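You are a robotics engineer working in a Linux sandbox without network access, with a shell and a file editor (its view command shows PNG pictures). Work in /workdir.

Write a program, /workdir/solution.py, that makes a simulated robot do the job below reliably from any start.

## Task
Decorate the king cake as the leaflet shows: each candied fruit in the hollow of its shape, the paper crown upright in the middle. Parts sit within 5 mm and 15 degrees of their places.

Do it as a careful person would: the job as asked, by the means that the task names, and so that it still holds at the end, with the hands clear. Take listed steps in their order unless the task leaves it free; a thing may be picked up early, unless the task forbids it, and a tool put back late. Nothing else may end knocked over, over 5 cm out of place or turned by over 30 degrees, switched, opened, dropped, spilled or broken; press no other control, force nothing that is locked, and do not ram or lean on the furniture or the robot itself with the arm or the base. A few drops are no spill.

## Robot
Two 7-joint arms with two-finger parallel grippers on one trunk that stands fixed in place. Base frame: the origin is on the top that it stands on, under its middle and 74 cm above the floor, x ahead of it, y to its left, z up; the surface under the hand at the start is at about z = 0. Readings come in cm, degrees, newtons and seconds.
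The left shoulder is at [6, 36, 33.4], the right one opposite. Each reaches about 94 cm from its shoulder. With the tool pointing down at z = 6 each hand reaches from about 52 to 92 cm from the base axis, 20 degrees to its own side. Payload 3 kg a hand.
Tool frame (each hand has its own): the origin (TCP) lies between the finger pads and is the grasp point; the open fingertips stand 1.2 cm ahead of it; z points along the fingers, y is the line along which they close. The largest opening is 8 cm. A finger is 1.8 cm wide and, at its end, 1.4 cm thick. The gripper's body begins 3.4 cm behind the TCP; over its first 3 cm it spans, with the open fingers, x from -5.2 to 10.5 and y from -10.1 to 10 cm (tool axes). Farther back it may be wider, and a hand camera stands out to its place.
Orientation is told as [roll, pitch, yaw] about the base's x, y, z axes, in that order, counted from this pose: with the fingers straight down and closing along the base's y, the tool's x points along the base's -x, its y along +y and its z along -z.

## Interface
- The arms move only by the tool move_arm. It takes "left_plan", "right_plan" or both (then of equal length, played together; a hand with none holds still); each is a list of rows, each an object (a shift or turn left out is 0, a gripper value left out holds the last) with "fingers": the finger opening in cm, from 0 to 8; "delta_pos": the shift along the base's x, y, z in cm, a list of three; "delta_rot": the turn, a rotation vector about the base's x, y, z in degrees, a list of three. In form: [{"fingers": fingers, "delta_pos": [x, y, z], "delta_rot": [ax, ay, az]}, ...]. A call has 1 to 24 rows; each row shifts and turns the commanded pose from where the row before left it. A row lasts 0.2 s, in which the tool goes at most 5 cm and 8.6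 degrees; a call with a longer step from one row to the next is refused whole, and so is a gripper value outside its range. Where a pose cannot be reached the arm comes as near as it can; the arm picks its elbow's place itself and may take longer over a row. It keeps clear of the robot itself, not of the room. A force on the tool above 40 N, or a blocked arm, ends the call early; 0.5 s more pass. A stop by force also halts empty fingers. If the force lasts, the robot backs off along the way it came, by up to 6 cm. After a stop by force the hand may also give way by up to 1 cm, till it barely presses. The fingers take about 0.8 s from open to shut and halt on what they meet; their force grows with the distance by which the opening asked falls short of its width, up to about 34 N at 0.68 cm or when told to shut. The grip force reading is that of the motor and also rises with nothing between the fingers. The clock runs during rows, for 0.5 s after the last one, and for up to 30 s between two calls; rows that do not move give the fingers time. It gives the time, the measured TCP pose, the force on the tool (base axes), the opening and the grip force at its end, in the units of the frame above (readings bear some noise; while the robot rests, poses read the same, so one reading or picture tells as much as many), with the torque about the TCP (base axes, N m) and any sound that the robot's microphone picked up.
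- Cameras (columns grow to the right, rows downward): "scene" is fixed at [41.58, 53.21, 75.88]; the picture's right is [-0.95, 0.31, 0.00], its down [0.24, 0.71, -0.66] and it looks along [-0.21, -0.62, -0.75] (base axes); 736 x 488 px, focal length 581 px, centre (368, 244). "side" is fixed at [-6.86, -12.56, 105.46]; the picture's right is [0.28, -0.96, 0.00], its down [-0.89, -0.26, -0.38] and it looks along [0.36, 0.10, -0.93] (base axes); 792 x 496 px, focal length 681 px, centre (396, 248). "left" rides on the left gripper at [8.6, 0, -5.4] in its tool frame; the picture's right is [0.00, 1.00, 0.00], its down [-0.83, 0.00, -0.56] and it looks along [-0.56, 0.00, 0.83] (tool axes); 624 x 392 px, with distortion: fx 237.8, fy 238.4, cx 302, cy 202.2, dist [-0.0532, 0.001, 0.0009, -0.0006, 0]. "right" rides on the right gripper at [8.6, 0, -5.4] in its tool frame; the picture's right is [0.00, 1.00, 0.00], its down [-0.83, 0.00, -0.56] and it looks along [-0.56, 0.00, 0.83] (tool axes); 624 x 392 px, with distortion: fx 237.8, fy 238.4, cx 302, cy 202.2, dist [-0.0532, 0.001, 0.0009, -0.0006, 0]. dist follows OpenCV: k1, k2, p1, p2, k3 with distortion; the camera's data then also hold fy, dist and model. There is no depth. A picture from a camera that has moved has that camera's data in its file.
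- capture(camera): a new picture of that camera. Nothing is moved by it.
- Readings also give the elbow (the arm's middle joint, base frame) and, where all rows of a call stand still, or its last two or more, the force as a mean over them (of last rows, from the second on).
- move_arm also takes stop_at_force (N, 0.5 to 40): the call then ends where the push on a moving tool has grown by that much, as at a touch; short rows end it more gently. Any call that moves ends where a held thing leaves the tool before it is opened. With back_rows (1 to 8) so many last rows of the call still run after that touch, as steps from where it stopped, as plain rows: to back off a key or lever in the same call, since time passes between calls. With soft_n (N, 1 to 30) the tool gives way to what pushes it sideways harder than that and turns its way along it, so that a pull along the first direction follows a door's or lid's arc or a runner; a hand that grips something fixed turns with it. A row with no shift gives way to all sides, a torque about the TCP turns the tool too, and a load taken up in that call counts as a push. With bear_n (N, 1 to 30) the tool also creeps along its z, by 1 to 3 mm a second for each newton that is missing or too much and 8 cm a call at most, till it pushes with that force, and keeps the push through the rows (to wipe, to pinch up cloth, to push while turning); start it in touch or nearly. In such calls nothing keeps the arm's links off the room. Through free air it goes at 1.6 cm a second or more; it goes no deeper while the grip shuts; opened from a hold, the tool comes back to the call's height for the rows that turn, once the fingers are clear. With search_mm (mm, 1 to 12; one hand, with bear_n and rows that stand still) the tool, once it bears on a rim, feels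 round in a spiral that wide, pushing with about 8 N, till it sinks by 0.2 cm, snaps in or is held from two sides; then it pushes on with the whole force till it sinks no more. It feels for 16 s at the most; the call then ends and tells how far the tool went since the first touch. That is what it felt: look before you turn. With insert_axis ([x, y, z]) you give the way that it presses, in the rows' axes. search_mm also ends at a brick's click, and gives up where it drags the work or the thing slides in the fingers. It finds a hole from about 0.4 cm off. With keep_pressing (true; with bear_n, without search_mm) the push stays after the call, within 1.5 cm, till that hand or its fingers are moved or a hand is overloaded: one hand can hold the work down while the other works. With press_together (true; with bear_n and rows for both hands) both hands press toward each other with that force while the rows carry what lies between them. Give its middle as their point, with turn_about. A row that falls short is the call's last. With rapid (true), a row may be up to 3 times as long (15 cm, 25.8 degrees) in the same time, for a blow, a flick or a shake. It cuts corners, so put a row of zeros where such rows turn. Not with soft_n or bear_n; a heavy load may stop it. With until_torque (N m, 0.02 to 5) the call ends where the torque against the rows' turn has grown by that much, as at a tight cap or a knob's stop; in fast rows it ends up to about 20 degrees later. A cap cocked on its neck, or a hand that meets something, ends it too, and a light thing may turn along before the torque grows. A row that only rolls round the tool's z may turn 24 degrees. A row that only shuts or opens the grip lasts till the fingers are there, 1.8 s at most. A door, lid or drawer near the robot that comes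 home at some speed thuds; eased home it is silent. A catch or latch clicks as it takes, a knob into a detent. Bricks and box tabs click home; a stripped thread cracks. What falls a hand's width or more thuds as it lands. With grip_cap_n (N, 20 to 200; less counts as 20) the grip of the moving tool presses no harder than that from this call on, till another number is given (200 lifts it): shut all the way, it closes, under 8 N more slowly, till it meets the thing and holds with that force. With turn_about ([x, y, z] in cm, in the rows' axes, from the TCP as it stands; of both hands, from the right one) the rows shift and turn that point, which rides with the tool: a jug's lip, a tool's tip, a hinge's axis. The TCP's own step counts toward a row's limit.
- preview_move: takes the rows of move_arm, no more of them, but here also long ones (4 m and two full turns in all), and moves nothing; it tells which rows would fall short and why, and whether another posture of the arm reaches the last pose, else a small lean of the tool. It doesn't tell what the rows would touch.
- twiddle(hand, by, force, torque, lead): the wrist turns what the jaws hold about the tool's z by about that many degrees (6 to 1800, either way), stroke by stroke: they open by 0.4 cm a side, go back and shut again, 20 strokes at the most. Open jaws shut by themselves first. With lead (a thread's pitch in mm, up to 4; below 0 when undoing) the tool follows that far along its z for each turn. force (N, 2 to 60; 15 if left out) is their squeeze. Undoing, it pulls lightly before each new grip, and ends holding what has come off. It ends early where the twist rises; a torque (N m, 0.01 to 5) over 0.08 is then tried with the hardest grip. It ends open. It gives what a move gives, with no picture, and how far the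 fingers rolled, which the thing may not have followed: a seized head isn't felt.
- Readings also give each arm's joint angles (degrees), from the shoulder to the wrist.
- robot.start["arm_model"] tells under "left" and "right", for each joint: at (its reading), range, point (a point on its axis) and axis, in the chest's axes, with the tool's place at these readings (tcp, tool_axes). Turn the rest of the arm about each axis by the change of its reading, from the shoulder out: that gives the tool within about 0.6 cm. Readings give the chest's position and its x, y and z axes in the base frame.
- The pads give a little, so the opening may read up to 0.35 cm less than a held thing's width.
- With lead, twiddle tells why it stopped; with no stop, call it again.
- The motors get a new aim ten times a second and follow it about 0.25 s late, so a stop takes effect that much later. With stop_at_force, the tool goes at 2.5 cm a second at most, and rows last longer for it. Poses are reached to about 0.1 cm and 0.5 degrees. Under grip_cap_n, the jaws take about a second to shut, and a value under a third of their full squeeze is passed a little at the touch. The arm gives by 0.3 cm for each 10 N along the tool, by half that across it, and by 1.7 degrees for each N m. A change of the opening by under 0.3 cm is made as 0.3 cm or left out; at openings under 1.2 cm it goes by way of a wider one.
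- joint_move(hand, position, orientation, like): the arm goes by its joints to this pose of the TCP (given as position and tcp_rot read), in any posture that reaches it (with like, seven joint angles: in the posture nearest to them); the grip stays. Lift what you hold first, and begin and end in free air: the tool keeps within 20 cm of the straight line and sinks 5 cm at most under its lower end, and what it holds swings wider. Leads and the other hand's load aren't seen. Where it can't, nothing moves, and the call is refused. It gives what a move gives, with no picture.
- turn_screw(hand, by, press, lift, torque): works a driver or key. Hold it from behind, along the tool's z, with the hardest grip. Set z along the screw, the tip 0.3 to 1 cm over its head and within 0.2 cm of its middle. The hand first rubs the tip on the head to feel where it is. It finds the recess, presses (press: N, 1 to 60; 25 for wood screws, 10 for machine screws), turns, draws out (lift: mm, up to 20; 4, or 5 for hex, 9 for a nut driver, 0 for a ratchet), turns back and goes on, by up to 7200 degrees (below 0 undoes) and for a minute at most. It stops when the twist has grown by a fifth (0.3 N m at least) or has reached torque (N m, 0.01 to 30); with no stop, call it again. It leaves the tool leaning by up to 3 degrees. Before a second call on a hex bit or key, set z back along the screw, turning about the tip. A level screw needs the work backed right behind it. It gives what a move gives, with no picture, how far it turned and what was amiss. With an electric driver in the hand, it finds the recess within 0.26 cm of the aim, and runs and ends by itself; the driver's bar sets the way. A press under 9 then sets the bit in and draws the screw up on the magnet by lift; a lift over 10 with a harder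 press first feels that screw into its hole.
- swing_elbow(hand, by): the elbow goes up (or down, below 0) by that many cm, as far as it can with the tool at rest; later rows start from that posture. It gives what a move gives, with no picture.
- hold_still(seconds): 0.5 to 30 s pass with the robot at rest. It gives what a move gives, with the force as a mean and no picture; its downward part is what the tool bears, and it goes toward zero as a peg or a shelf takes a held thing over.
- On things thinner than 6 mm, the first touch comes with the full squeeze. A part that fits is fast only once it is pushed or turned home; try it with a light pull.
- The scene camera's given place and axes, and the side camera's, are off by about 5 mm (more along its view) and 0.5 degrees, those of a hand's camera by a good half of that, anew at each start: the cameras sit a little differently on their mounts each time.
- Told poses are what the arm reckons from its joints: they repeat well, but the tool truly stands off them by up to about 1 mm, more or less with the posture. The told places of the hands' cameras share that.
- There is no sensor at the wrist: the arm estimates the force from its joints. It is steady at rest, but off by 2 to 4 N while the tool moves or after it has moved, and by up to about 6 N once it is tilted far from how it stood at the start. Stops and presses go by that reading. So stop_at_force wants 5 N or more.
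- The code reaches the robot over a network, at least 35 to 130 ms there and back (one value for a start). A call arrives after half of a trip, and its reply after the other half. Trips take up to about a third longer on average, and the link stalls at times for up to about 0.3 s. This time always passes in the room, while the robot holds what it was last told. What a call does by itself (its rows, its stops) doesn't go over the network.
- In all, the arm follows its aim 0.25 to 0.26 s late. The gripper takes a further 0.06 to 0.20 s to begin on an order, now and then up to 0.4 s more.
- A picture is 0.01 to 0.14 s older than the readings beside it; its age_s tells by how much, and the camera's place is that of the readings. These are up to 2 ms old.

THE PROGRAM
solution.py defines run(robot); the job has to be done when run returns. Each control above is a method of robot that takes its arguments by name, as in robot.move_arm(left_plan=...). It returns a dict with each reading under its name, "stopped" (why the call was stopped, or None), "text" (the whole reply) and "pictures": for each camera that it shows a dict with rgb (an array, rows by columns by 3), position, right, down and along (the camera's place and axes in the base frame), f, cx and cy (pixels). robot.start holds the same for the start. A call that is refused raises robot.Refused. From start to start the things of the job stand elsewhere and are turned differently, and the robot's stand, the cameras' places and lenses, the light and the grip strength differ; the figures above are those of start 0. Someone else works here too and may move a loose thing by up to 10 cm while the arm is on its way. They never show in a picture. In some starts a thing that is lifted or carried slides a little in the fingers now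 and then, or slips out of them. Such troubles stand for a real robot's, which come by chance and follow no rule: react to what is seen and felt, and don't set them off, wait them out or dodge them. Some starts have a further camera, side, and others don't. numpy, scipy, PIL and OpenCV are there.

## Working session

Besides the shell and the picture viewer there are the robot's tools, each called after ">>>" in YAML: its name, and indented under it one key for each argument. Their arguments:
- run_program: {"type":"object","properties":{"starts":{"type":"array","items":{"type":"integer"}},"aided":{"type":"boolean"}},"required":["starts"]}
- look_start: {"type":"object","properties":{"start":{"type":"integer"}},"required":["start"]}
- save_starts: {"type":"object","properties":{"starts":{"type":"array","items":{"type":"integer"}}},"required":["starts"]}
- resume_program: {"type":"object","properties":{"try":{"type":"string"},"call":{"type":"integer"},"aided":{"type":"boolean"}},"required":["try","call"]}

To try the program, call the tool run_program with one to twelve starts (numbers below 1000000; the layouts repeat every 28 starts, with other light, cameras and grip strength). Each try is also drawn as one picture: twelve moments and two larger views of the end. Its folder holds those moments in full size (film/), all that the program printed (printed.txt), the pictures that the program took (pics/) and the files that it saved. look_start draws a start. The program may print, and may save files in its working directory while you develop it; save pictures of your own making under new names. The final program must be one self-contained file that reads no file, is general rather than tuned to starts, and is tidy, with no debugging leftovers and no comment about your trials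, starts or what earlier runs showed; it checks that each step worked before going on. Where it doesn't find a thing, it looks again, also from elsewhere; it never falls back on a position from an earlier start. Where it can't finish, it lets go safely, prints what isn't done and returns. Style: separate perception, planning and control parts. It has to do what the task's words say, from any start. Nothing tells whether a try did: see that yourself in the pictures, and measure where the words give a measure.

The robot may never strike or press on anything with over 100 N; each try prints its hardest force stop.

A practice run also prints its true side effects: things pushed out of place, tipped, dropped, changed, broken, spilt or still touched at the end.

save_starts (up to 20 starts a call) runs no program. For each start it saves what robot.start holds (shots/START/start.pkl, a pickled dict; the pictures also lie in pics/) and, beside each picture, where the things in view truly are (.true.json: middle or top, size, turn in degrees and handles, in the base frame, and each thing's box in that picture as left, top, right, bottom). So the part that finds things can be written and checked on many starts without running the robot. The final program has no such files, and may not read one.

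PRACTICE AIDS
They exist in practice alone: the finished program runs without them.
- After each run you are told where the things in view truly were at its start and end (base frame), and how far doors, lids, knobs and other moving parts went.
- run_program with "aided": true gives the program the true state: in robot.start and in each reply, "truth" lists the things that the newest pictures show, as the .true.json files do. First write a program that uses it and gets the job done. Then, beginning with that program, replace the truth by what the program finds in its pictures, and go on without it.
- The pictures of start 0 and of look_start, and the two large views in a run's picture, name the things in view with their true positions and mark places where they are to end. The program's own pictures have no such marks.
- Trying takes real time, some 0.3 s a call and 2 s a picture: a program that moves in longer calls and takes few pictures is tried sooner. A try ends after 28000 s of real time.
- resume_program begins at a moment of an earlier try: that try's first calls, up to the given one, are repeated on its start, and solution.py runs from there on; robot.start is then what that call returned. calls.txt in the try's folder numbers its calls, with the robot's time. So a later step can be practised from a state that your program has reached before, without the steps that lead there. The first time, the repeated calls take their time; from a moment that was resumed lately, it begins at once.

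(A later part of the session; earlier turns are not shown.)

```bash
cd /workdir && cat src/c_planning.py
```

```text
# ======================================================================================
# Planning
# ======================================================================================

HOVER = 10.6            # TCP height from which things are approached and at which they are carried
LEAN_DEGREES = (0, 10, -10, 20, -20, 30, -30, 42, -42)
HIGH_LEVEL = 36.0       # TCP height that clears everything on the table
CLUTTER_HEIGHT = 12.0
WIDE = 500.0
JOINT_WEIGHTS = np.array([1.5, 1.5, 1.2, 1.0, 0.6, 0.6, 0.4])
JOINT_MARGIN = np.radians(2.5)
TURN_LEVER = 20.0       # cm of shift that weigh as much as one radian of turn


class Arm:
    """Kinematics and bulk of one arm. All methods take many postures at once."""

    def __init__(self, start, hand):
        model = start["arm_model"][hand]
        axes, origin = np.array(start["chest axes"]).T, np.array(start["chest position"])
        self.zero = np.radians(model["at"])
        self.low, self.high = np.radians(model["range"]).T
        self.points = np.array(model["point"]) @ axes.T + origin
        self.axes = np.array(model["axis"]) @ axes.T
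        self.axes /= np.linalg.norm(self.axes, axis=1, keepdims=True)
        self.tcp = axes @ np.array(model["tcp"]) + origin
        self.tool = axes @ np.array(model["tool_axes"]).T
        self.cross = np.array([np.cross(np.eye(3), axis) for axis in self.axes])
        self.shoulder = self.points[1]
        self.sense = np.sign(self.axes[0, 2])

    def frames(self, q):
        """Joint points, joint axes, TCP and tool orientation."""
        change = (np.atleast_2d(q) - self.zero)[:, :, None, None]
        turns = np.eye(3) + np.sin(change) * self.cross + (1 - np.cos(change)) * (self.cross @ self.cross)
        rot, shift = np.tile(np.eye(3), (len(change), 1, 1)), 0.0
        points, axes = [], []
        for joint, point in enumerate(self.points):
            points.append(rot @ point + shift)
            axes.append(rot @ self.axes[joint])
            rot = rot @ turns[:, joint]
            shift = points[-1] - rot @ point
        return np.stack(points, 1), np.stack(axes, 1), rot @ self.tcp + shift, rot @ self.tool

    def solve(self, q, position, rot, rounds=25):
        """Postures near q that reach the poses by the least joint motion, and which of them do."""
        q = np.atleast_2d(q).copy()
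        position = np.broadcast_to(position, (len(q), 3))
        rot = np.broadcast_to(rot, (len(q), 3, 3))
        low, high = self.low + JOINT_MARGIN, self.high - JOINT_MARGIN
        busy = np.arange(len(q))
        for _ in range(rounds):
            points, axes, tcp, tool = self.frames(q[busy])
            error = np.hstack([position[busy] - tcp, TURN_LEVER * turns_between(tool, rot[busy])])
            off = np.linalg.norm(error, axis=1) > 0.03
            busy, points, axes, tcp, error = busy[off], points[off], axes[off], tcp[off], error[off]
            if not len(busy):
                break
            effect = np.concatenate([np.cross(axes, tcp[:, None] - points), TURN_LEVER * axes], 2)
            step = self._least_step(effect, error)
            stuck = ((q[busy] <= low) & (step < 0)) | ((q[busy] >= high) & (step > 0))
            step = self._least_step(effect * ~stuck[:, :, None], error)
            step *= np.minimum(1, 0.5 / np.abs(step).max(1, keepdims=True).clip(1e-9))
            q[busy] = np.clip(q[busy] + step, low, high)
        reached = np.ones(len(q), bool)
        reached[busy] = False
        return q, reached

    @staticmethod
    def _least_step(effect, error):
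        normal = effect.transpose(0, 2, 1) @ effect + 0.5 * np.eye(6)
        return (effect @ np.linalg.solve(normal, error[:, :, None]))[:, :, 0]

    def seeds(self, position, rot):
        """Rough elbow-up postures for each pose, with the elbow swung by different amounts."""
        offset = position - 15 * rot[:, :, 2] - self.shoulder
        bearing = np.arctan2(offset[:, 1], offset[:, 0])
        stretch = np.hypot(offset[:, 0], offset[:, 1])
        seeds = []
        for swing in np.radians([0, 35, -35, 75, -75]):
            q = np.zeros((len(position), 7))
            q[:, 0], q[:, 2] = self.sense * bearing - swing, swing
            q[:, 1] = np.radians(np.interp(stretch, [25, 45, 80], [-35, -5, 60]))
            q[:, 3] = np.radians(np.interp(stretch, [25, 55, 80], [165, 130, 50]))
            q[:, 5] = np.pi - q[:, 1] - q[:, 3]
            _, axes, _, tool = self.frames(q)
            roll = np.arctan2(np.sum(np.cross(tool[:, :, 1], rot[:, :, 1]) * axes[:, 6], 1),
                              np.sum(tool[:, :, 1] * rot[:, :, 1], 1))
            middle = (self.low[6] + self.high[6]) / 2
            q[:, 6] = middle + wrap(roll - middle)
            seeds.append(np.clip(q, self.low + JOINT_MARGIN, self.high - JOINT_MARGIN))
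        return np.stack(seeds, 1)

    def strain(self, q):
        """A cost that grows near the joints' ends and with a twisted upper arm or forearm."""
        room = np.degrees(np.minimum(q - self.low, self.high - q))
        return (np.clip(1 - room / 14, 0, None) ** 2).sum(1) * 3 + 0.4 * q[:, 2] ** 2 + 0.5 * q[:, 4] ** 2

    def balls(self, q):
        """Centres and radii of balls that cover the moving links, and the tool's pose."""
        points, axes, tcp, tool = self.frames(q)
        shoulder, upper, elbow, wrist = points[:, 1], points[:, 2], points[:, 3], points[:, 5]
        along = axes[:, 4] * np.sign(np.sum(axes[:, 4] * (wrist - elbow), 1, keepdims=True))
        fore, side, back = wrist - 38.4 * along, axes[:, 5], -tool[:, :, 2]
        balls = [(shoulder + 7 * axes[:, 1], 6.2), (shoulder - 7 * axes[:, 1], 6.2),
                 (0.55 * shoulder + 0.45 * upper, 6.5), (0.25 * shoulder + 0.75 * upper, 6.5),
                 (elbow + 5.5 * axes[:, 3], 6.2), (elbow - 5.5 * axes[:, 3], 6.2), (elbow, 6.5),
                 (fore + 7 * along, 6.5), (fore + 14 * along, 6.2), (fore + 20 * along + 3 * side, 5.5),
                 (fore + 26 * along + 8 * side, 4.0), (fore + 32 * along + 8.5 * side, 4.5),
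                 (wrist + 7.5 * side, 5.6), (wrist, 5.4),
                 (tcp + 25 * back, 5.0), (tcp + 19.5 * back, 5.0), (tcp + 14 * back, 4.7),
                 (tcp + 13 * back - 6 * tool[:, :, 0], 2.8)]
        return np.stack([b[0] for b in balls], 1), np.array([b[1] for b in balls]), tcp, tool


SHOULDER_BALLS = 4    # the first balls of an arm: shoulder and upper arm
UPPER_BALLS = 7       # those and the elbow
WRIST_BALLS = 7       # the last balls
HAND_CORNERS = np.array([(0, -10.1, -3.4), (0, 10.1, -3.4), (0, -10.1, -9.5), (0, 10.1, -9.5), (12, 0, -5.8)])


def hand_points(opening):
    """Points on the fingers, the gripper's body and its camera, in the tool frame."""
    inner = opening / 2
    fingers = [(x, sign * (inner + y), z)
               for z, thick in ((FINGERTIP, 1.4), (0.0, 1.7), (-1.6, 2.1))
               for y in (0, thick) for x in (-FINGER_HALF_WIDTH, 0, FINGER_HALF_WIDTH) for sign in (-1, 1)]
    underside = [(x, y, -3.4) for x in (-3.1, -1.5, 0, 1.9) for y in np.linspace(-10.1, 10.1, 13)]
    flanks = [(x, y, z) for x, z in ((-3.2, -5.5), (3.0, -5.5), (-3.4, -9.5), (3.2, -9.5))
              for y in np.linspace(-10.1, 10.1, 5)]
    camera = [(x, y, z) for x, z in ((6.8, -6.2), (8.6, -4.8), (10.5, -3.6), (12.0, -5.8), (8.5, -8.5))
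              for y in (-2.3, 0, 2.3)]
    clamp = [(x, y, z) for x, z in ((-4.2, -4.9), (-5.2, -6.4)) for y in (-3.5, -1.75, 0, 1.75, 3.5)]
    return np.array(fingers + underside + flanks + camera + clamp)


@dataclass
class Solid:
    """A box with rounded edges; with ring > 0, that box swept round its z axis."""
    centre: np.ndarray
    half: np.ndarray
    rounding: float = 0.0
    rot: np.ndarray = field(default_factory=lambda: np.eye(3))
    ring: float = 0.0
    roomy: float = 1.0      # a gap this wide counts as ample

    def distance(self, points):
        local = (points - self.centre) @ self.rot
        if self.ring:
            local[..., 0] = np.hypot(local[..., 0], local[..., 1]) - self.ring
            local[..., 1] = 0
        over = np.abs(local) - self.half
        outside = np.maximum(over, 0)
        deepest = np.maximum(np.maximum(over[..., 0], over[..., 1]), over[..., 2])
        return np.sqrt(np.einsum("...i,...i", outside, outside)) + np.minimum(deepest, 0) - self.rounding


def gaps(solids, points, radii=0.0):
    """For each set of balls, its least gap to the solids, in units of an ample gap (3 at most)."""
    middle = points.mean(1)
    spread = (np.linalg.norm(points - middle[:, None], axis=2) + radii).max(1)
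    least = np.full(len(points), 3.0)
    for solid in solids:
        near = solid.distance(middle) - spread < 3 * solid.roomy
        if near.any():
            gap = (solid.distance(points[near]) - radii).min(1) / solid.roomy
            least[near] = np.minimum(least[near], gap)
    return least


def post(start, end, radius, roomy):
    start, end = np.array(start, float), np.array(end, float)
    rot = Rotation.align_vectors([end - start], [UP])[0].as_matrix()
    return Solid((start + end) / 2, UP * np.linalg.norm(end - start) / 2, radius, rot, roomy=roomy)


def block(flat, centre, half, rounding, roomy):
    return Solid(flat.to_base(centre), np.array(half, float), rounding, turn_z(flat.yaw), roomy=roomy)


def part_solid(part):
    kind = part.kind
    if kind.is_round:
        return Solid(part.middle, np.array([kind.width / 4, 0, kind.height / 2]) - [0.4, 0, 0.4], 0.55,
                     part.rot, ring=kind.width / 4, roomy=0.6)
    half = np.array([kind.length, kind.width, kind.height]) / 2
    return Solid(part.middle, half - 0.3, 0.45, part.rot, roomy=0.6)


def corner(x, y, top):
    """All that lies ahead of x and to the left of y, up to a height."""
    return Solid(np.array([x + WIDE, y + WIDE, 0]), np.array([WIDE, WIDE, top]), roomy=2)


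def room_solids(scene):
    """The walls, the leaflet, the robot's middle post and where other things may stand, each with a safety gap."""
    solids = [Solid(np.array([-28 - WIDE, 0, 0]), np.full(3, WIDE), roomy=3),
              Solid(np.array([0, 0, 10.5]), np.array([8.0, 2.7, 2.7]), 0.8, roomy=2),
              Solid(np.array([0, 0, 4.0]), np.array([2.5, 0, 4.0]), 0.8, ring=2.5, roomy=2),
              post((0, 0, 12), (-22, 0, 90), 4.0, 2)]
    if np.isfinite(scene.far_edge):
        solids.append(Solid(np.array([scene.far_edge + WIDE, 0, 0]), np.full(3, WIDE), 1.0, roomy=3))
        solids.append(Solid(np.array([0, scene.right_edge - WIDE, 0]), np.full(3, WIDE), 1.0, roomy=3))
    if np.isfinite(scene.left_edge):
        solids.append(corner(CLUTTER_FRONT, scene.left_edge, CLUTTER_HEIGHT))
    is_mapped = scene.leaflets and np.isfinite(scene.left_edge)
    solids.append(corner(scene.cake.xy[0] + PLATE_RADIUS if scene.cake else CLUTTER_FRONT,
                         scene.left_edge if is_mapped else -WIDE, LEAFLET_HEIGHT + 1))
    slope, lean = LEAFLET_HEIGHT / np.cos(LEAFLET_LEAN), turn_y(LEAFLET_LEAN)
    for leaflet in scene.leaflets:
        solids.append(Solid(leaflet.to_base(lean @ [1.5, 0, slope / 2]),
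                            np.array([1.5, LEAFLET_WIDTH / 2, slope / 2]), 1.2, turn_z(leaflet.yaw) @ lean, roomy=2))
        solids.append(block(leaflet, (LEAFLET_DEPTH - 5, 0, 9), (5, LEAFLET_WIDTH / 2, 9), 1.2, 2))
    return solids


def floor_solids(scene):
    """The table, the dishes' floors and the plate."""
    solids = [Solid(-WIDE * UP, np.full(3, WIDE), 0.1, roomy=0.15)]
    solids += [block(dish, (0, 0, 0), (DISH_SIZE[0] / 2, DISH_SIZE[1] / 2, DISH_FLOOR), 0.1, 0.15)
               for dish in scene.dishes]
    if scene.cake:
        solids.append(Solid(np.append(scene.cake.xy, 0), np.array([PLATE_RADIUS / 2, 0, PLATE_TOP]), 0.1,
                            ring=PLATE_RADIUS / 2, roomy=0.15))
    return solids


def rim_solids(scene):
    """The dishes' rims and the cake."""
    solids, long, short = [], DISH_SIZE[0] / 2, DISH_SIZE[1] / 2
    for dish, side in itertools.product(scene.dishes, (-1, 1)):
        solids.append(block(dish, (side * (long - 0.5), 0, 0), (0.4, short, DISH_RIM - 0.1), 0.25, 0.4))
        solids.append(block(dish, (0, side * (short - 0.5), 0), (long, 0.4, DISH_RIM - 0.1), 0.25, 0.4))
    if scene.cake:
        section = np.array([CAKE_HALF_WIDTH + 0.05 - CAKE_ROUNDING, 0, CAKE_TOP + 0.1 - CAKE_ROUNDING])
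        solids.append(Solid(np.append(scene.cake.xy, 0), section, CAKE_ROUNDING, ring=HOLLOW_RING, roomy=0.3))
    return solids


def base_solids(arm):
    x, y, top = arm.shoulder
    return [post((x, y, 0), (x, y, 7), 8.6, 1.5), post((x, y, 10), (x, y, top), 7.0, 1.5),
            Solid(np.array([x - 7, y, 3]), np.array([8.5, 9.0, 4.0]), 1.0, roomy=1.5)]


@dataclass(frozen=True)
class Hold:
    """How a hand holds a part: across it or by its ends, the tool leaning about the closing line."""
    hand: str
    lean_degrees: float
    by_ends: bool = False

    def span(self, kind):
        return kind.length if self.by_ends else kind.width

    def cost(self):
        return (abs(self.lean_degrees) / 14) ** 1.5 + 5.0 * self.by_ends

    def tool_in_part(self, kind, dodge):
        """The TCP and the tool's orientation in the part's frame."""
        lean, bank, skew = np.radians([self.lean_degrees, dodge.bank_degrees, dodge.skew_degrees])
        rot = turn_y(lean) @ TOOL_DOWN
        pad = rot @ [-1.1 * np.sin(lean), 0, FINGERTIP]
        low_corner = rot @ [-FINGER_HALF_WIDTH * np.sign(lean), 0, FINGERTIP]
        level = kind.grip_level - 0.25 * abs(np.sin(lean)) + 1.3 * abs(np.sin(bank))
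        about = turn_z(np.pi / 2 * self.by_ends + skew)
        tcp = turn_x(bank) @ [-pad[0], 0, -low_corner[2]] + level * UP
        return about @ tcp, about @ turn_x(bank) @ rot

    def load(self, part, pose):
        """The part in the tool frame once the fingers have centred it and squared it up."""
        position, rot = pose
        upright = rot.T @ part.rot if part.kind is CROWN else self.tool_in_part(part.kind, Dodge())[1].T
        middle = rot.T @ (part.middle - position) * [1, 0, 1]
        return Part(part.kind, middle - upright[:, 2] * part.kind.height / 2, upright)


@dataclass(frozen=True)
class Dodge:
    """A small departure from the plain way to take a part, for where room is short."""
    cost: float = 0.0
    slack: float = 1.3      # how much wider than the part the fingers come down
    bank_degrees: float = 0.0
    skew_degrees: float = 0.0


PLAIN = (Dodge(),)
DODGES = (Dodge(1.5, 0.7), Dodge(2.0, 1.3, 7), Dodge(2.0, 1.3, -7),
          Dodge(2.5, 1.4, 0, 18), Dodge(2.5, 1.4, 0, -18),
          *(Dodge(4.5, 1.4, bank, skew) for bank in (7, -7) for skew in (18, -18)))


@dataclass
class Reach:
    """A pose of the tool in the frame of a part or a seat, and the posture that hovers over it."""
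    hold: Hold
    tcp: np.ndarray
    tool: np.ndarray
    opening: float
    posture: np.ndarray
    cost: float

    def pose(self, target):
        return target.foot + target.rot @ self.tcp, target.rot @ self.tool
< truncated lines 307-378 >
...BALLS], radii[:UPPER_BALLS]),
                           gaps(solids, centres[:, UPPER_BALLS:], radii[UPPER_BALLS:]))
        least = np.minimum(least, self.fold_gaps(centres, radii, tcp, tool))
        if points is None:
            return np.minimum(least, self.hand_gaps(rival, tcp, tool, HAND_CORNERS))
        return np.minimum(least, self.hand_gaps(solids, tcp, tool, points))

    @staticmethod
    def fold_gaps(centres, radii, tcp, tool):
        """Least gap of the wrist and the hand to the shoulder and upper arm of their own arm."""
        outer = np.hstack([centres[:, -WRIST_BALLS:], tcp[:, None] + HAND_CORNERS @ tool.transpose(0, 2, 1)])
        outer_radii = np.append(radii[-WRIST_BALLS:], np.zeros(len(HAND_CORNERS)))
        apart = np.linalg.norm(outer[:, :, None] - centres[:, None, :SHOULDER_BALLS], axis=3)
        return ((apart - outer_radii[:, None] - radii[:SHOULDER_BALLS]).min((1, 2)) - 2.5) / 2

    # ---- postures --------------------------------------------------------------------

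    def postures(self, hand, position, rot, other, rise=None, without=None):
        """The best posture and its cost for each pose; with rise, that at so much over the pose."""
        arm = self.arms[hand]
        seeds = arm.seeds(position, rot)
        owner = np.repeat(np.arange(len(position)), seeds.shape[1])
        q, fine = arm.solve(seeds.reshape(-1, 7), position[owner], rot[owner])
        q, owner = q[fine], owner[fine]
        cost = np.zeros(len(q))
        for share in (0.0,) if rise is None else (0.0, 0.5, 1.0):
            if share and len(q):
                q, fine = arm.solve(q, position[owner] + share * rise[owner, None] * UP, rot[owner], 8)
                q, owner, cost = q[fine], owner[fine], cost[fine]
            if len(q):
                cost = np.maximum(cost, arm.strain(q) + gap_cost(self.arm_gaps(hand, q, other, without=without)))
        cost[self.is_shunned(hand, q)] = np.inf
        best, best_cost = np.zeros((len(position), 7)), np.full(len(position), np.inf)
        for index in np.argsort(-cost):
            best[owner[index]], best_cost[owner[index]] = q[index], cost[index]
        return best, best_cost

    def shun(self, hand, posture):
        """Keeps later plans away from a posture that the robot would not take."""
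        self.shunned[hand] = np.vstack([self.shunned[hand], posture])
        if self.is_shunned(hand, self.rest[hand][None])[0]:
            self.choose_rest()

    def is_shunned(self, hand, q):
        return (np.abs(q[:, None] - self.shunned[hand]).max(2, initial=0) < 0.2).any(1)

    def choose_rest(self):
        """For each arm a raised posture on its own side, out of the other one's way."""
        for hand, side in zip(HANDS, (1, -1)):
            options = list(itertools.product(np.radians(np.arange(-10, 91, 10)), (36, 44), (0, 0.5, -0.5)))
            position = np.array([self.arms[hand].shoulder * [1, 1, 0] + heading(side * bearing) * stretch
                                 for bearing, stretch, _ in options]) + HIGH_LEVEL * UP
            rot = turn_z([side * bearing + roll * np.pi for bearing, _, roll in options]) @ TOOL_DOWN
            q, cost = self.postures(hand, position, rot, None)
            cost += gap_cost(self.hand_gaps(self.surroundings(), position, rot, hand_points(8.0)) - 0.5)
            away = side * (position[:, 1] - (self.scene.cake.xy[1] if self.scene.cake else 0))
            self.rest[hand] = q[np.argmin(cost - 0.15 * np.minimum(away, 52))]

    def viewpoints(self, hand, point, distance, slants_degrees=(5, 20, 34)):
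        """Costs, bearings and postures from which the hand's camera sees the point from above, cheapest first."""
        offset, axes = self.mounts[hand]
        aim = axes @ [0, -np.sin(0.1), np.cos(0.1)]
        own_slant = np.arctan2(-aim[0], aim[2])
        bearing, slant = np.radians(list(itertools.product(range(0, 360, 30), slants_degrees))).T
        rot = turn_z(bearing) @ turn_y(own_slant - slant) @ TOOL_DOWN
        position = point - rot @ (offset + distance * aim)
        q, cost = self.postures(hand, position, rot, self.rest[other_hand(hand)])
        cost += gap_cost(self.hand_gaps(self.surroundings(), position, rot, hand_points(8.0)) - 1) + 2 * slant
        return [(cost[i], bearing[i], q[i]) for i in np.argsort(cost) if np.isfinite(cost[i])]

    def lookouts(self, near):
        """Points to look at so that all of the table is seen: the given one, then the others by their distance."""
        right, left = max(self.scene.right_edge, -110), min(self.scene.left_edge, 60)
        points = grid([14, 40], np.linspace(right + 12, left - 10, int((left - right) / 24) + 1)).reshape(-1, 3)
        return [near, *points[np.argsort(np.linalg.norm(points - near, axis=1))]]

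    # ---- holds -----------------------------------------------------------------------

    def reaches(self, target, holds, placing, without, dodges=PLAIN):
        """All clear ways to take the target, or to set a part down on it, cheapest first."""
        kind, solids, found = target.kind, self.surroundings(without), []
        spins = np.arange(0, 360, 22.5 if kind.is_round else 180)
        for hand, by_ends, dodge in itertools.product(HANDS, (False, True), dodges):
            group = [hold for hold in holds if hold.hand == hand and hold.by_ends == by_ends]
            if not group:
                continue
            poses = [hold.tool_in_part(kind, dodge) for hold in group]
            frames = target.rot @ turn_z(np.radians(spins))
            position = target.foot + np.vstack([frames @ tcp for tcp, _ in poses])
            rot = np.vstack([frames @ tool for _, tool in poses])
            span = group[0].span(kind)
            opening = release_opening(kind, span) if placing else span + dodge.slack
            points, cost = hand_points(opening), np.full(len(position), dodge.cost)
            if placing:
                position, cost = self.lowest_clear(solids, position, rot, points, kind)
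            rise = hover_over(position, kind) - position
            shares = (0.5, 1.0) if placing else (0.0, 0.5, 1.0)
            cost += gap_cost(np.min([self.hand_gaps(solids, position + share * rise, rot, points)
                                     for share in shares], 0))
            clear = np.flatnonzero(np.isfinite(cost))
            if len(clear):
                q, strain = self.postures(hand, position[clear], rot[clear], self.rest[other_hand(hand)],
                                          rise[clear, 2], without)
                found += [Reach(group[i // len(spins)], target.rot.T @ (position[i] - target.foot),
                                target.rot.T @ rot[i], opening, posture, cost[i] + extra)
                          for i, posture, extra in zip(clear, q, strain) if np.isfinite(extra)]
        return sorted(found, key=lambda reach: reach.cost)

    def lowest_clear(self, solids, position, rot, points, kind):
        """Raises each pose till the fingers clear the cake; the part falls the rest of the way."""
        position, cost = position + 0.05 * UP, np.full(len(position), np.inf)
        for fall in np.arange(0.05, 1.7 if kind is CROWN else 1.0, 0.05):
            stuck = np.flatnonzero(np.isinf(cost))
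            if not len(stuck):
                break
            clear = self.hand_gaps(solids, position[stuck], rot[stuck], points) > 0.2
            cost[stuck[clear]] = 3 * fall ** 2
            position[stuck[~clear], 2] += 0.05
        return position, cost

    def is_clear(self, reach, part):
        """Whether the open hand still fits round the part where it is now."""
        position, rot = reach.pose(part)
        way = np.linspace(position, hover_over(position, part.kind), 4)
        return self.hand_gaps(self.surroundings(part), way, np.tile(rot, (4, 1, 1)),
                              hand_points(reach.opening)).min() > -0.2

    def transfers(self, parts, seats, postures):
        """Transfers of parts of one kind to its seats; the first is the one to begin with."""
        kind = parts[0].kind
        holds = [Hold(hand, lean, by_ends) for hand in self.working_hands for lean in LEAN_DEGREES
                 for by_ends in ((False,) if kind.is_round else (False, True))]
        picks = [self.reaches(part, holds, False, part) for part in parts]
        for part, found in zip(parts, picks):
            if min((reach.hold.cost() + reach.cost for reach in found), default=np.inf) > 5:
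                found += self.reaches(part, holds, False, part, DODGES)
        tenants = [next((part for part in parts if part.misfit(seat)[0] < kind.length), None) for seat in seats]
        places = [self.reaches(seat, holds, True, tenant) for seat, tenant in zip(seats, tenants)]
        table = {}
        for (i, part), (j, seat) in itertools.product(enumerate(parts), enumerate(seats)):
            options = sorted((Transfer(part, seat, pick, place) for pick in picks[i] for place in places[j]
                              if pick.hold == place.hold and tenants[j] in (None, part)), key=effort)
            by_hand = [[option for option in options if option.pick.hold.hand == hand][:3] for hand in HANDS]
            table[i, j] = sorted(sum(by_hand, []), key=effort)
        prices = np.array([[effort(table[i, j][0]) if table[i, j] else 1000 for j in range(len(seats))]
                           for i in range(len(parts))])

        def needs_other_hand(pair):
            hand = table[pair][0].pick.hold.hand
            return np.abs(postures[other_hand(hand)] - self.rest[other_hand(hand)]).max() > 0.2

        pairs = [pair for pair in zip(*linear_sum_assignment(prices)) if table[pair]]
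        return [option for pair in sorted(pairs, key=needs_other_hand) for option in table[pair]]

    def free_spots(self, kind, count=6):
        """Places beside the cake with room all round, where a part can be laid by."""
        offsets = grid(np.arange(-20, 11, 5.0), np.arange(-45, 46, 5.0)).reshape(-1, 3)
        points = offsets[np.argsort(np.abs(offsets) @ [2, 1, 0])] + np.append(self.scene.cake.xy, DISH_RIM)
        room = np.min([solid.distance(points) for solid in self.obstacles()], 0)
        return [Part(kind, np.append(point[:2], self.scene.level_under(point)), turn_z(np.pi / 2 * index))
                for index, point in enumerate(points[room > 4.5][:count])]

    def relays(self, parts, seats, postures):
        """Transfers to free spots from where another hold brings the part to a seat."""
        for spot in self.free_spots(parts[0].kind):
            if self.transfers([spot], seats, postures):
                yield from self.transfers(parts, [spot], postures)

    def places_for(self, kind, hold):
        """Where and how a held part can be set down: the open seats first, then free spots."""
        seats = [seat for seat in self.scene.empty_seats(kind)
                 if all(part.misfit(seat)[0] > kind.length for part in self.scene.parts)]
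        for targets in (seats, self.free_spots(kind)):
            options = [(target, reach) for target in targets for reach in self.reaches(target, [hold], True, None)]
            yield from sorted(options, key=lambda option: option[1].cost)

    # ---- routes ----------------------------------------------------------------------

    def route(self, hand, start, goal, other, points):
        """Postures to pass, the goal last, so that straight joint moves keep clear; None if there are none."""
        nodes = np.vstack([start, goal, self.detours(hand, start, goal)])
        room = self.arm_gaps(hand, nodes, other, points)
        keep = np.flatnonzero((room > 0.9) & ~self.is_shunned(hand, nodes) | (np.arange(len(nodes)) < 2))
        nodes, room = nodes[keep], np.minimum(room[keep] - 0.2 * np.abs(room[keep]) - 0.02, 0.7)
        lengths = np.linalg.norm((nodes[:, None] - nodes) * JOINT_WEIGHTS, axis=2) + 0.5
        free = set()
        for _ in range(400):
            _, before = dijkstra(lengths, indices=1, return_predecessors=True)
            if before[0] < 0:
                break
            legs = [(0, before[0])]
            while legs[-1][1] != 1:
                legs.append((legs[-1][1], before[legs[-1][1]]))
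            for a, b in (leg for leg in legs if leg not in free):
                way = np.linspace(nodes[a], nodes[b], int(np.abs(nodes[b] - nodes[a]).max() / 0.04) + 3)
                if self.arm_gaps(hand, way, other, points).min() < min(room[a], room[b]):
                    lengths[a, b] = lengths[b, a] = np.inf
                    break
                free.add((a, b))
            else:
                return [stop for a, b in legs for stop in self.straight_legs(hand, nodes[a], nodes[b])]
        return None

    def detours(self, hand, start, goal):
        """Postures over and beside the direct way."""
        arm, chance = self.arms[hand], np.random.default_rng(0)
        along = np.linspace(start, goal, 5)
        _, _, tcp, tool = arm.frames(along)
        outward = heading(np.arctan2(tcp[:, 1] - arm.shoulder[1], tcp[:, 0] - arm.shoulder[0]))
        shifts = [lift * UP + out * outward for lift in (3, 8, 16, 28) for out in (0, -8, 8)]
        q, fine = arm.solve(np.vstack([along] * len(shifts)), np.vstack([tcp + shift for shift in shifts]),
                            np.vstack([tool] * len(shifts)))
        bearings = arm.sense * np.arctan2(outward[:, 1], outward[:, 0])
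        upright = [(bearing, upper, 0, elbow, 0, np.pi - upper - elbow, roll)
                   for bearing, roll in zip(bearings, along[:, 6])
                   for upper, elbow in np.radians([(-15, 135), (0, 125), (0, 100), (20, 110), (20, 80), (40, 70)])]
        q = np.vstack([q[fine], upright])
        strays = q[chance.integers(len(q), size=30)] + chance.normal(0, 0.3, (30, 7))
        return np.clip(np.vstack([q, strays]), arm.low + 2 * JOINT_MARGIN, arm.high - 2 * JOINT_MARGIN)

    def straight_legs(self, hand, start, goal):
        """Splits a joint move till the TCP stays near a straight line and does not sag on any leg."""
        tcp = self.arms[hand].frames(np.linspace(start, goal, 12))[2]
        bulge = np.linalg.norm(tcp - np.linspace(tcp[0], tcp[-1], 12), axis=1).max()
        if bulge < 14 and tcp[:, 2].min() > tcp[[0, -1], 2].min() - 3:
            return [goal]
        middle = (start + goal) / 2
        return self.straight_legs(hand, start, middle) + self.straight_legs(hand, middle, goal)


def effort(transfer):
    """The cost of a transfer, with the joint motion that the carrying takes."""
    return transfer.cost + 0.5 * np.linalg.norm(transfer.pick.posture - transfer.place.posture)


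def camera_mount(start, hand):
    """The place and the axes of a hand's camera in its tool frame."""
    position, rot = tool_pose(start, hand)
    picture = start["pictures"][hand]
    axes = np.column_stack([picture["right"], picture["down"], picture["along"]])
    return rot.T @ (picture["position"] - position), rot.T @ axes
```

```bash
cd /workdir && cat src/d_control.py src/e_job.py
```

```text
# ======================================================================================
# Control
# ======================================================================================

TOUCH_FORCE = 7.0
LEAST_SQUEEZE = 1.0
BITES = (0.18, 0.36)    # a tenth of a cm gives about 2.5 N, and fruit dents from 7 N on


class Mishap(Exception):
    """A step did not work as planned."""


class Blocked(Mishap):
    """The robot would not make a move, or did not get to its end."""


class Hands:
    """Moves the arms, works the fingers and keeps the latest readings."""

    def __init__(self, robot):
        self.robot, self.reply = robot, robot.start
        self.aims = {hand: self.pose(hand) for hand in HANDS}

    def pose(self, hand):
        return tool_pose(self.reply, hand)

    def posture(self, hand):
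        return np.radians(self.reply[f"{hand}_joint angles"])

    def opening(self, hand):
        return self.reply[f"{hand}_opening"]

    def squeeze(self, hand):
        return self.reply[f"{hand}_grip_force"]

    def is_holding(self, hand):
        return self.squeeze(hand) > LEAST_SQUEEZE / 2

    def picture(self, camera):
        return self.robot.capture(camera=camera)["pictures"][camera]

    def move(self, hand, points, rot=None, step=2.5, feel=False):
        """Leads the TCP straight through the points; the turn is made on the way to the first."""
        position, start_rot = self.aims[hand]
        rot = start_rot if rot is None else rot
        turn, rows = np.degrees(turns_between(start_rot, rot)), []
        for point in points:
            count = int(np.ceil(max(np.linalg.norm(point - position) / step, np.linalg.norm(turn) / 6, 0.01)))
            rows += [{"delta_pos": ((point - position) / count).tolist(), "delta_rot": (turn / count).tolist()}] * count
            position, turn = point, np.zeros(3)
        guard = {"stop_at_force": TOUCH_FORCE} if feel else {}
        for first in range(0, len(rows), 24):
            self.call("move_arm", **{f"{hand}_plan": rows[first:first + 24]}, **guard)
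            if self.reply["stopped"]:
                break
        self.check_arrival(hand, position, rot)

    def joint_move(self, hand, position, rot, posture):
        orientation = Rotation.from_matrix(rot @ TOOL_DOWN).as_euler("xyz", degrees=True)
        self.call("joint_move", hand=hand, position=position.tolist(), orientation=orientation.tolist(),
                  like=np.degrees(posture).tolist())
        self.check_arrival(hand, position, rot)

    def check_arrival(self, hand, position, rot):
        there, there_rot = self.pose(hand)
        miss = np.linalg.norm(there - position) + 8 * np.linalg.norm(turns_between(there_rot, rot))
        self.aims[hand] = (position, rot) if miss < 0.4 and not self.reply["stopped"] else (there, there_rot)
        if self.reply["stopped"] or miss > 1.0:
            raise Blocked(f"the {hand} hand did not get there: {self.reply['stopped'] or 'it fell short'}")

    def set_fingers(self, hand, opening):
        if abs(self.opening(hand) - opening) > 0.05:
            self.call("move_arm", **{f"{hand}_plan": [{"fingers": round(float(opening), 2)}]})

    def grip_gently(self, hand, width):
        """Shuts the fingers just under the width, a little tighter at each try, till they bear on the part."""
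        wide = self.opening(hand)
        for bite in BITES:
            self.set_fingers(hand, width - bite)
            if self.squeeze(hand) > LEAST_SQUEEZE:
                return
            self.set_fingers(hand, wide)
        raise Mishap("the fingers met nothing")

    def call(self, control, **arguments):
        try:
            self.reply = getattr(self.robot, control)(**arguments)
        except self.robot.Refused as refusal:
            raise Blocked(f"{control} was refused: {refusal}") from refusal


# ======================================================================================
# The job
# ======================================================================================

TRIES_PER_STEP = 10
TRIES_PER_PLACE = 5
OVERVIEW_DISTANCE = 40.0
TABLE_VIEW_DISTANCE = 30.0
CAKE_VIEW_DISTANCES = (28.0, 24.0, 20.0)
CLOSE_VIEW_DISTANCE = 18.0


class Rig:
    """The robot in its scene: it goes by the planner's routes and takes views for the perception."""

    def __init__(self, robot):
        self.start = robot.start
        self.scene = Scene()
        self.hands = Hands(robot)
        self.planner = Planner(robot.start, self.scene)
        self.eyes = Perception(self.scene, robot.start)
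        self.loads = {}     # the part that a hand holds, in its tool frame

    def look(self, camera):
        return self.eyes.view(self.hands.picture(camera), camera, self.hands.reply)

    def travel(self, hand, goal):
        """Brings the arm into a posture along a clear route."""
        if np.abs(self.hands.posture(hand) - goal).max() < 0.06:
            return
        points = hand_points(self.hands.opening(hand))
        if hand in self.loads:
            points = np.vstack([points, self.loads[hand].points()[::4]])
        stops = self.planner.route(hand, self.hands.posture(hand), goal, self.hands.posture(other_hand(hand)), points)
        if stops is None:
            raise Blocked(f"the {hand} arm has no clear route")
        for stop in stops:
            _, _, position, rot = self.planner.arms[hand].frames(stop)
            try:
                self.hands.joint_move(hand, position[0], rot[0], stop)
            except Blocked:
                self.planner.shun(hand, stop)
                raise

    def park(self, hand):
        self.travel(hand, self.planner.rest[hand])

    def rise(self, hand, level):
        position, _ = self.hands.aims[hand]
        if position[2] < level - 0.3:
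            with suppress(Blocked):
                self.hands.move(hand, [np.append(position[:2], level)])

    def look_from(self, hand, viewpoints):
        """A view from the first of the viewpoints that the arm gets to, and that viewpoint's bearing."""
        for _, bearing, posture in viewpoints[:4]:
            with suppress(Blocked):
                self.park(other_hand(hand))
                self.travel(hand, posture)
                return self.look(hand), bearing
        raise Mishap(f"the {hand} hand has no place to look from")

    def look_at(self, point, distance, hands=None):
        """A view of the point from the hand that has it easiest."""
        options = {hand: self.planner.viewpoints(hand, point, distance) for hand in hands or self.planner.working_hands}
        hand = min(options, key=lambda hand: options[hand][0][0] if options[hand] else np.inf)
        return self.look_from(hand, options[hand])[0]

    @property
    def cake_middle(self):
        return np.append(self.scene.cake.xy, CAKE_TOP)


class Survey(Rig):
    """Finds the things of the job."""

    def survey(self):
        views = [self.eyes.view(self.start["pictures"][hand], hand, self.start) for hand in HANDS]
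        for hand in HANDS:
            self.rise(hand, HIGH_LEVEL)
            views.append(self.look(hand))
        self.map_table(views)
        for hand in HANDS:
            with suppress(Blocked):
                self.park(hand)
        parked = [self.look(camera) for camera in self.start["pictures"]]
        views += parked + [self.find_cake(parked)]
        self.map_table(views)
        self.planner.working_hands = [hand for hand in HANDS if self.calibrate(hand, views)]
        if not self.planner.working_hands:
            raise Mishap("no hand gets a good view of the cake")
        for side in (1, -1):
            with suppress(Mishap):
                views.append(self.look_at(np.append(self.scene.cake.xy + [0, 29 * side], 0), TABLE_VIEW_DISTANCE))
        self.map_table(views)
        for view in views[:-3:-1]:
            self.eyes.spot_parts(view)

    def map_table(self, views):
        self.eyes.map_table(views)
        self.planner.choose_rest()

    def find_cake(self, views):
        """Looks for the cake in the views, then along the table, till a view from above confirms it. Gives that."""
        for lookout in [None, *self.planner.lookouts(np.array([30.0, 0.0, 0.0]))]:
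            with suppress(Mishap):
                if lookout is not None:
                    views = [self.look_at(lookout, OVERVIEW_DISTANCE)]
                if self.eyes.find_cake(views):
                    overview = self.look_at(self.cake_middle, OVERVIEW_DISTANCE)
                    if self.eyes.find_cake([overview], self.scene.cake):
                        return overview
            self.scene.cake = None
        raise Mishap("the cake is not to be seen")

    def calibrate(self, hand, views):
        """Fits the cake and the hand's camera to views from bearings as far apart as the arm allows."""
        bearings = []

        def price(viewpoint):
            return viewpoint[0] - 2.5 * min((abs(wrap(viewpoint[1] - bearing)) for bearing in bearings), default=0)

        for distance in CAKE_VIEW_DISTANCES:
            with suppress(Mishap):
                viewpoints = self.planner.viewpoints(hand, self.cake_middle, distance)
                view, bearing = self.look_from(hand, sorted(viewpoints, key=price))
                views.append(view)
                if self.eyes.fit_cake(view, calibrate=True):
                    bearings.append(bearing)
        return len(bearings) >= 2

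    def follow_cake(self, hands=None):
        """Looks at the cake from above and takes its pose anew. Gives the view."""
        for distance in (CAKE_VIEW_DISTANCES[1], TABLE_VIEW_DISTANCE, OVERVIEW_DISTANCE):
            view = self.look_at(self.cake_middle, distance, hands)
            if self.eyes.cake_has_moved(view):
                self.eyes.find_cake([view], self.scene.cake)
            if self.eyes.fit_cake(view, calibrate=False):
                return view
        raise Mishap("the cake is not to be seen")

    def search(self, kind, near):
        """Looks round the table, beginning at a point, till there is a part of the kind for each empty seat."""
        for point in self.planner.lookouts(near):
            if len(self.scene.loose_parts(kind)) >= len(self.scene.empty_seats(kind)):
                return
            with suppress(Mishap):
                self.eyes.spot_parts(self.look_at(point, TABLE_VIEW_DISTANCE - 4))


class Job(Survey):
    """Works through the leaflet's steps and checks each of them."""

    def __init__(self, robot):
        super().__init__(robot)
        self.last_seen = {}     # for each kind, where the part that was handled last has been

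    # ---- taking a part ---------------------------------------------------------------

    def choose_transfer(self, kind):
        postures = {hand: self.hands.posture(hand) for hand in HANDS}
        task = self.scene.loose_parts(kind), self.scene.empty_seats(kind), postures
        for option in itertools.chain(self.planner.transfers(*task), self.planner.relays(*task)):
            hand = option.pick.hold.hand
            rest, points = self.planner.rest[other_hand(hand)], hand_points(option.pick.opening)
            legs = ((postures[hand], option.pick.posture), (option.pick.posture, option.place.posture))
            if all(self.planner.route(hand, start, goal, rest, points) for start, goal in legs):
                return option
        raise Mishap(f"no hand can bring a {kind.name} to its place")

    def pick_up(self, part, reach):
        """Closes in on the part, looking at each stage, and lifts it."""
        hand, kind = reach.hold.hand, part.kind
        self.last_seen[kind] = part.foot
        self.park(other_hand(hand))
        self.hands.set_fingers(hand, reach.opening)
        self.travel(hand, reach.posture)
        self.sight(part, reach, leeway=1.2)
        position, rot = reach.pose(part)
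        above = max(kind.height, FIG.height) + 0.5 - kind.grip_level
        self.hands.move(hand, [np.append(position[:2], self.hands.aims[hand][0][2]), position + above * UP], rot)
        self.sight(part, reach, leeway=0.8)
        position, rot = reach.pose(part)
        self.hands.move(hand, [position + above * UP, position], rot, feel=True)
        if not self.eyes.is_there(self.look(hand), part):
            raise Mishap(f"the {kind.name} is not between the fingers")
        self.hands.grip_gently(hand, reach.hold.span(kind))
        self.loads[hand] = reach.hold.load(part, self.hands.pose(hand))
        self.scene.parts.remove(part)
        self.hands.move(hand, [hover_over(position, kind)], step=2.0)
        self.check_load(self.look(hand), hand)

    def sight(self, part, reach, leeway):
        """Looks at the part and its neighbours again, and makes sure that the reach still suits."""
        view = self.look(reach.hold.hand)
        found = self.eyes.measure(view, part, leeway)
        if not found:
            self.scene.parts.remove(part)
        self.eyes.spot_parts(view, but=part)
        if not found:
            raise Mishap(f"the {part.kind.name} is not where it was")
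        if not self.planner.is_clear(reach, part):
            raise Mishap(f"there is no room for the fingers at the {part.kind.name}")

    def check_load(self, view, hand):
        """Measures how the part lies in the fingers now."""
        seen = self.eyes.measure_held(view, self.hands.pose(hand), self.loads[hand])
        if seen:
            self.loads[hand] = seen
        elif not self.hands.is_holding(hand):
            kind = self.loads.pop(hand).kind
            self.last_seen[kind] = self.hands.pose(hand)[0] * [1, 1, 0]
            raise Mishap(f"the {kind.name} has slipped out of the fingers")

    # ---- setting it down -------------------------------------------------------------

    def deliver(self, hand, seat, reach):
        """Sets the held part down as planned or, failing that, in another way or place."""
        for _ in range(TRIES_PER_PLACE):
            try:
                return self.set_down(hand, seat, reach)
            except Mishap as mishap:
                if hand not in self.loads:
                    raise
                self.rise(hand, HOVER + 2)
                self.check_load(self.look(hand), hand)
                print(f"Trying again: {mishap}.")
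                if isinstance(mishap, Blocked):
                    self.planner.shun(hand, reach.posture)
                else:
                    self.follow_cake([hand])
                seat, reach = next(self.planner.places_for(seat.kind, reach.hold), (seat, reach))
        raise Mishap(f"the {seat.kind.name} could not be set down")

    def set_down(self, hand, seat, reach):
        self.travel(hand, reach.posture)
        position, rot = self.aim_load(hand, seat, reach)
        self.hands.move(hand, [np.append(position[:2], self.hands.aims[hand][0][2]), position + 1.2 * UP], rot, 1.5)
        position, rot = self.aim_load(hand, seat, reach)
        self.hands.move(hand, [position + 1.2 * UP, position], rot, feel=True)
        self.hands.set_fingers(hand, reach.opening)
        part = replace(seat, doubt=0.15)
        if seat.kind is CROWN:
            part.rot = turn_z(replace(seat, rot=rot @ self.loads[hand].rot).yaw)
        self.scene.parts.append(part)
        self.last_seen[seat.kind] = seat.foot
        del self.loads[hand]
        self.hands.move(hand, [hover_over(position, seat.kind) + UP], step=1.5)
        if not (self.eyes.measure(self.look(hand), part) and part.sits_in(seat)):
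            self.examine(part)

    def aim_load(self, hand, seat, reach):
        """Looks at the held part and the cake. Gives the pose in which to let the part go."""
        view = self.look(hand)
        self.check_load(view, hand)
        if self.scene.is_on_cake(seat.foot) and self.eyes.cake_has_moved(view):
            raise Mishap("the cake is not where it was")
        return reach.release_pose(self.loads[hand], seat)

    def examine(self, part):
        """Measures a doubtful part from close above, and forgets it if it is not there."""
        view = self.look_at(part.middle, CLOSE_VIEW_DISTANCE)
        part.doubt = np.inf
        if not self.eyes.measure(view, part, 1.5, np.pi / 2):
            self.scene.parts.remove(part)
            self.eyes.spot_parts(view)

    def let_go(self, hand):
        """Lowers what the hand still holds onto what is under it, and lets go."""
        position, rot = self.hands.pose(hand)
        load = self.loads.pop(hand)
        foot = position + rot @ load.foot
        with suppress(Blocked):
            self.hands.move(hand, [position + (self.scene.level_under(foot) + 0.1 - foot[2]) * UP], feel=True)
        self.hands.set_fingers(hand, self.hands.opening(hand) + 0.7)
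        self.last_seen[load.kind] = foot * [1, 1, 0]

    def recover(self):
        for hand in HANDS:
            if hand in self.loads:
                self.let_go(hand)
            self.rise(hand, HOVER + 2)

    # ---- the whole -------------------------------------------------------------------

    def bring(self, kind):
        """Brings one part of the kind to a seat, or on its way there."""
        transfer = self.choose_transfer(kind)
        hand = transfer.pick.hold.hand
        try:
            self.pick_up(transfer.part, transfer.pick)
        except Blocked:
            if hand not in self.loads:
                self.planner.shun(hand, transfer.pick.posture)
                raise
        self.deliver(hand, transfer.seat, transfer.place)

    def do_step(self, kind):
        for _ in range(TRIES_PER_STEP):
            self.search(kind, self.last_seen.get(kind, self.cake_middle - [0, 45, CAKE_TOP]))
            if not (self.scene.empty_seats(kind) and self.scene.loose_parts(kind)):
                return
            try:
                self.bring(kind)
            except Mishap as mishap:
                print(f"Trying again: {mishap}.")
                self.recover()

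    def inspect(self):
        """Checks from above that all that was set down on the cake still sits in its place."""
        view = self.follow_cake()
        for part in self.eyes.landmark_parts():
            if not (self.eyes.measure(view, part, 0.5) and any(part.sits_in(seat) for seat in self.scene.seats)):
                self.examine(part)

    def undone(self):
        return [kind for kind in LEAFLET_STEPS if self.scene.empty_seats(kind)]

    def decorate(self):
        self.survey()
        for steps in (LEAFLET_STEPS[:-1], LEAFLET_STEPS, LEAFLET_STEPS):
            for kind in steps:
                self.do_step(kind)
            with suppress(Mishap):
                self.inspect()
            if not self.undone():
                return

    def run(self):
        try:
            self.decorate()
        except Mishap as mishap:
            print(f"Giving up: {mishap}.")
        self.recover()
        for hand in HANDS:
            with suppress(Blocked):
                self.park(hand)
        for kind in self.undone():
            print(f"Not done: {len(self.scene.empty_seats(kind))} x {kind.name}.")
        if not self.scene.seats:
            print("Not done: nothing is on the cake.")
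        elif not self.undone():
            print("The cake is decorated.")


def run(robot):
    Job(robot).run()
```

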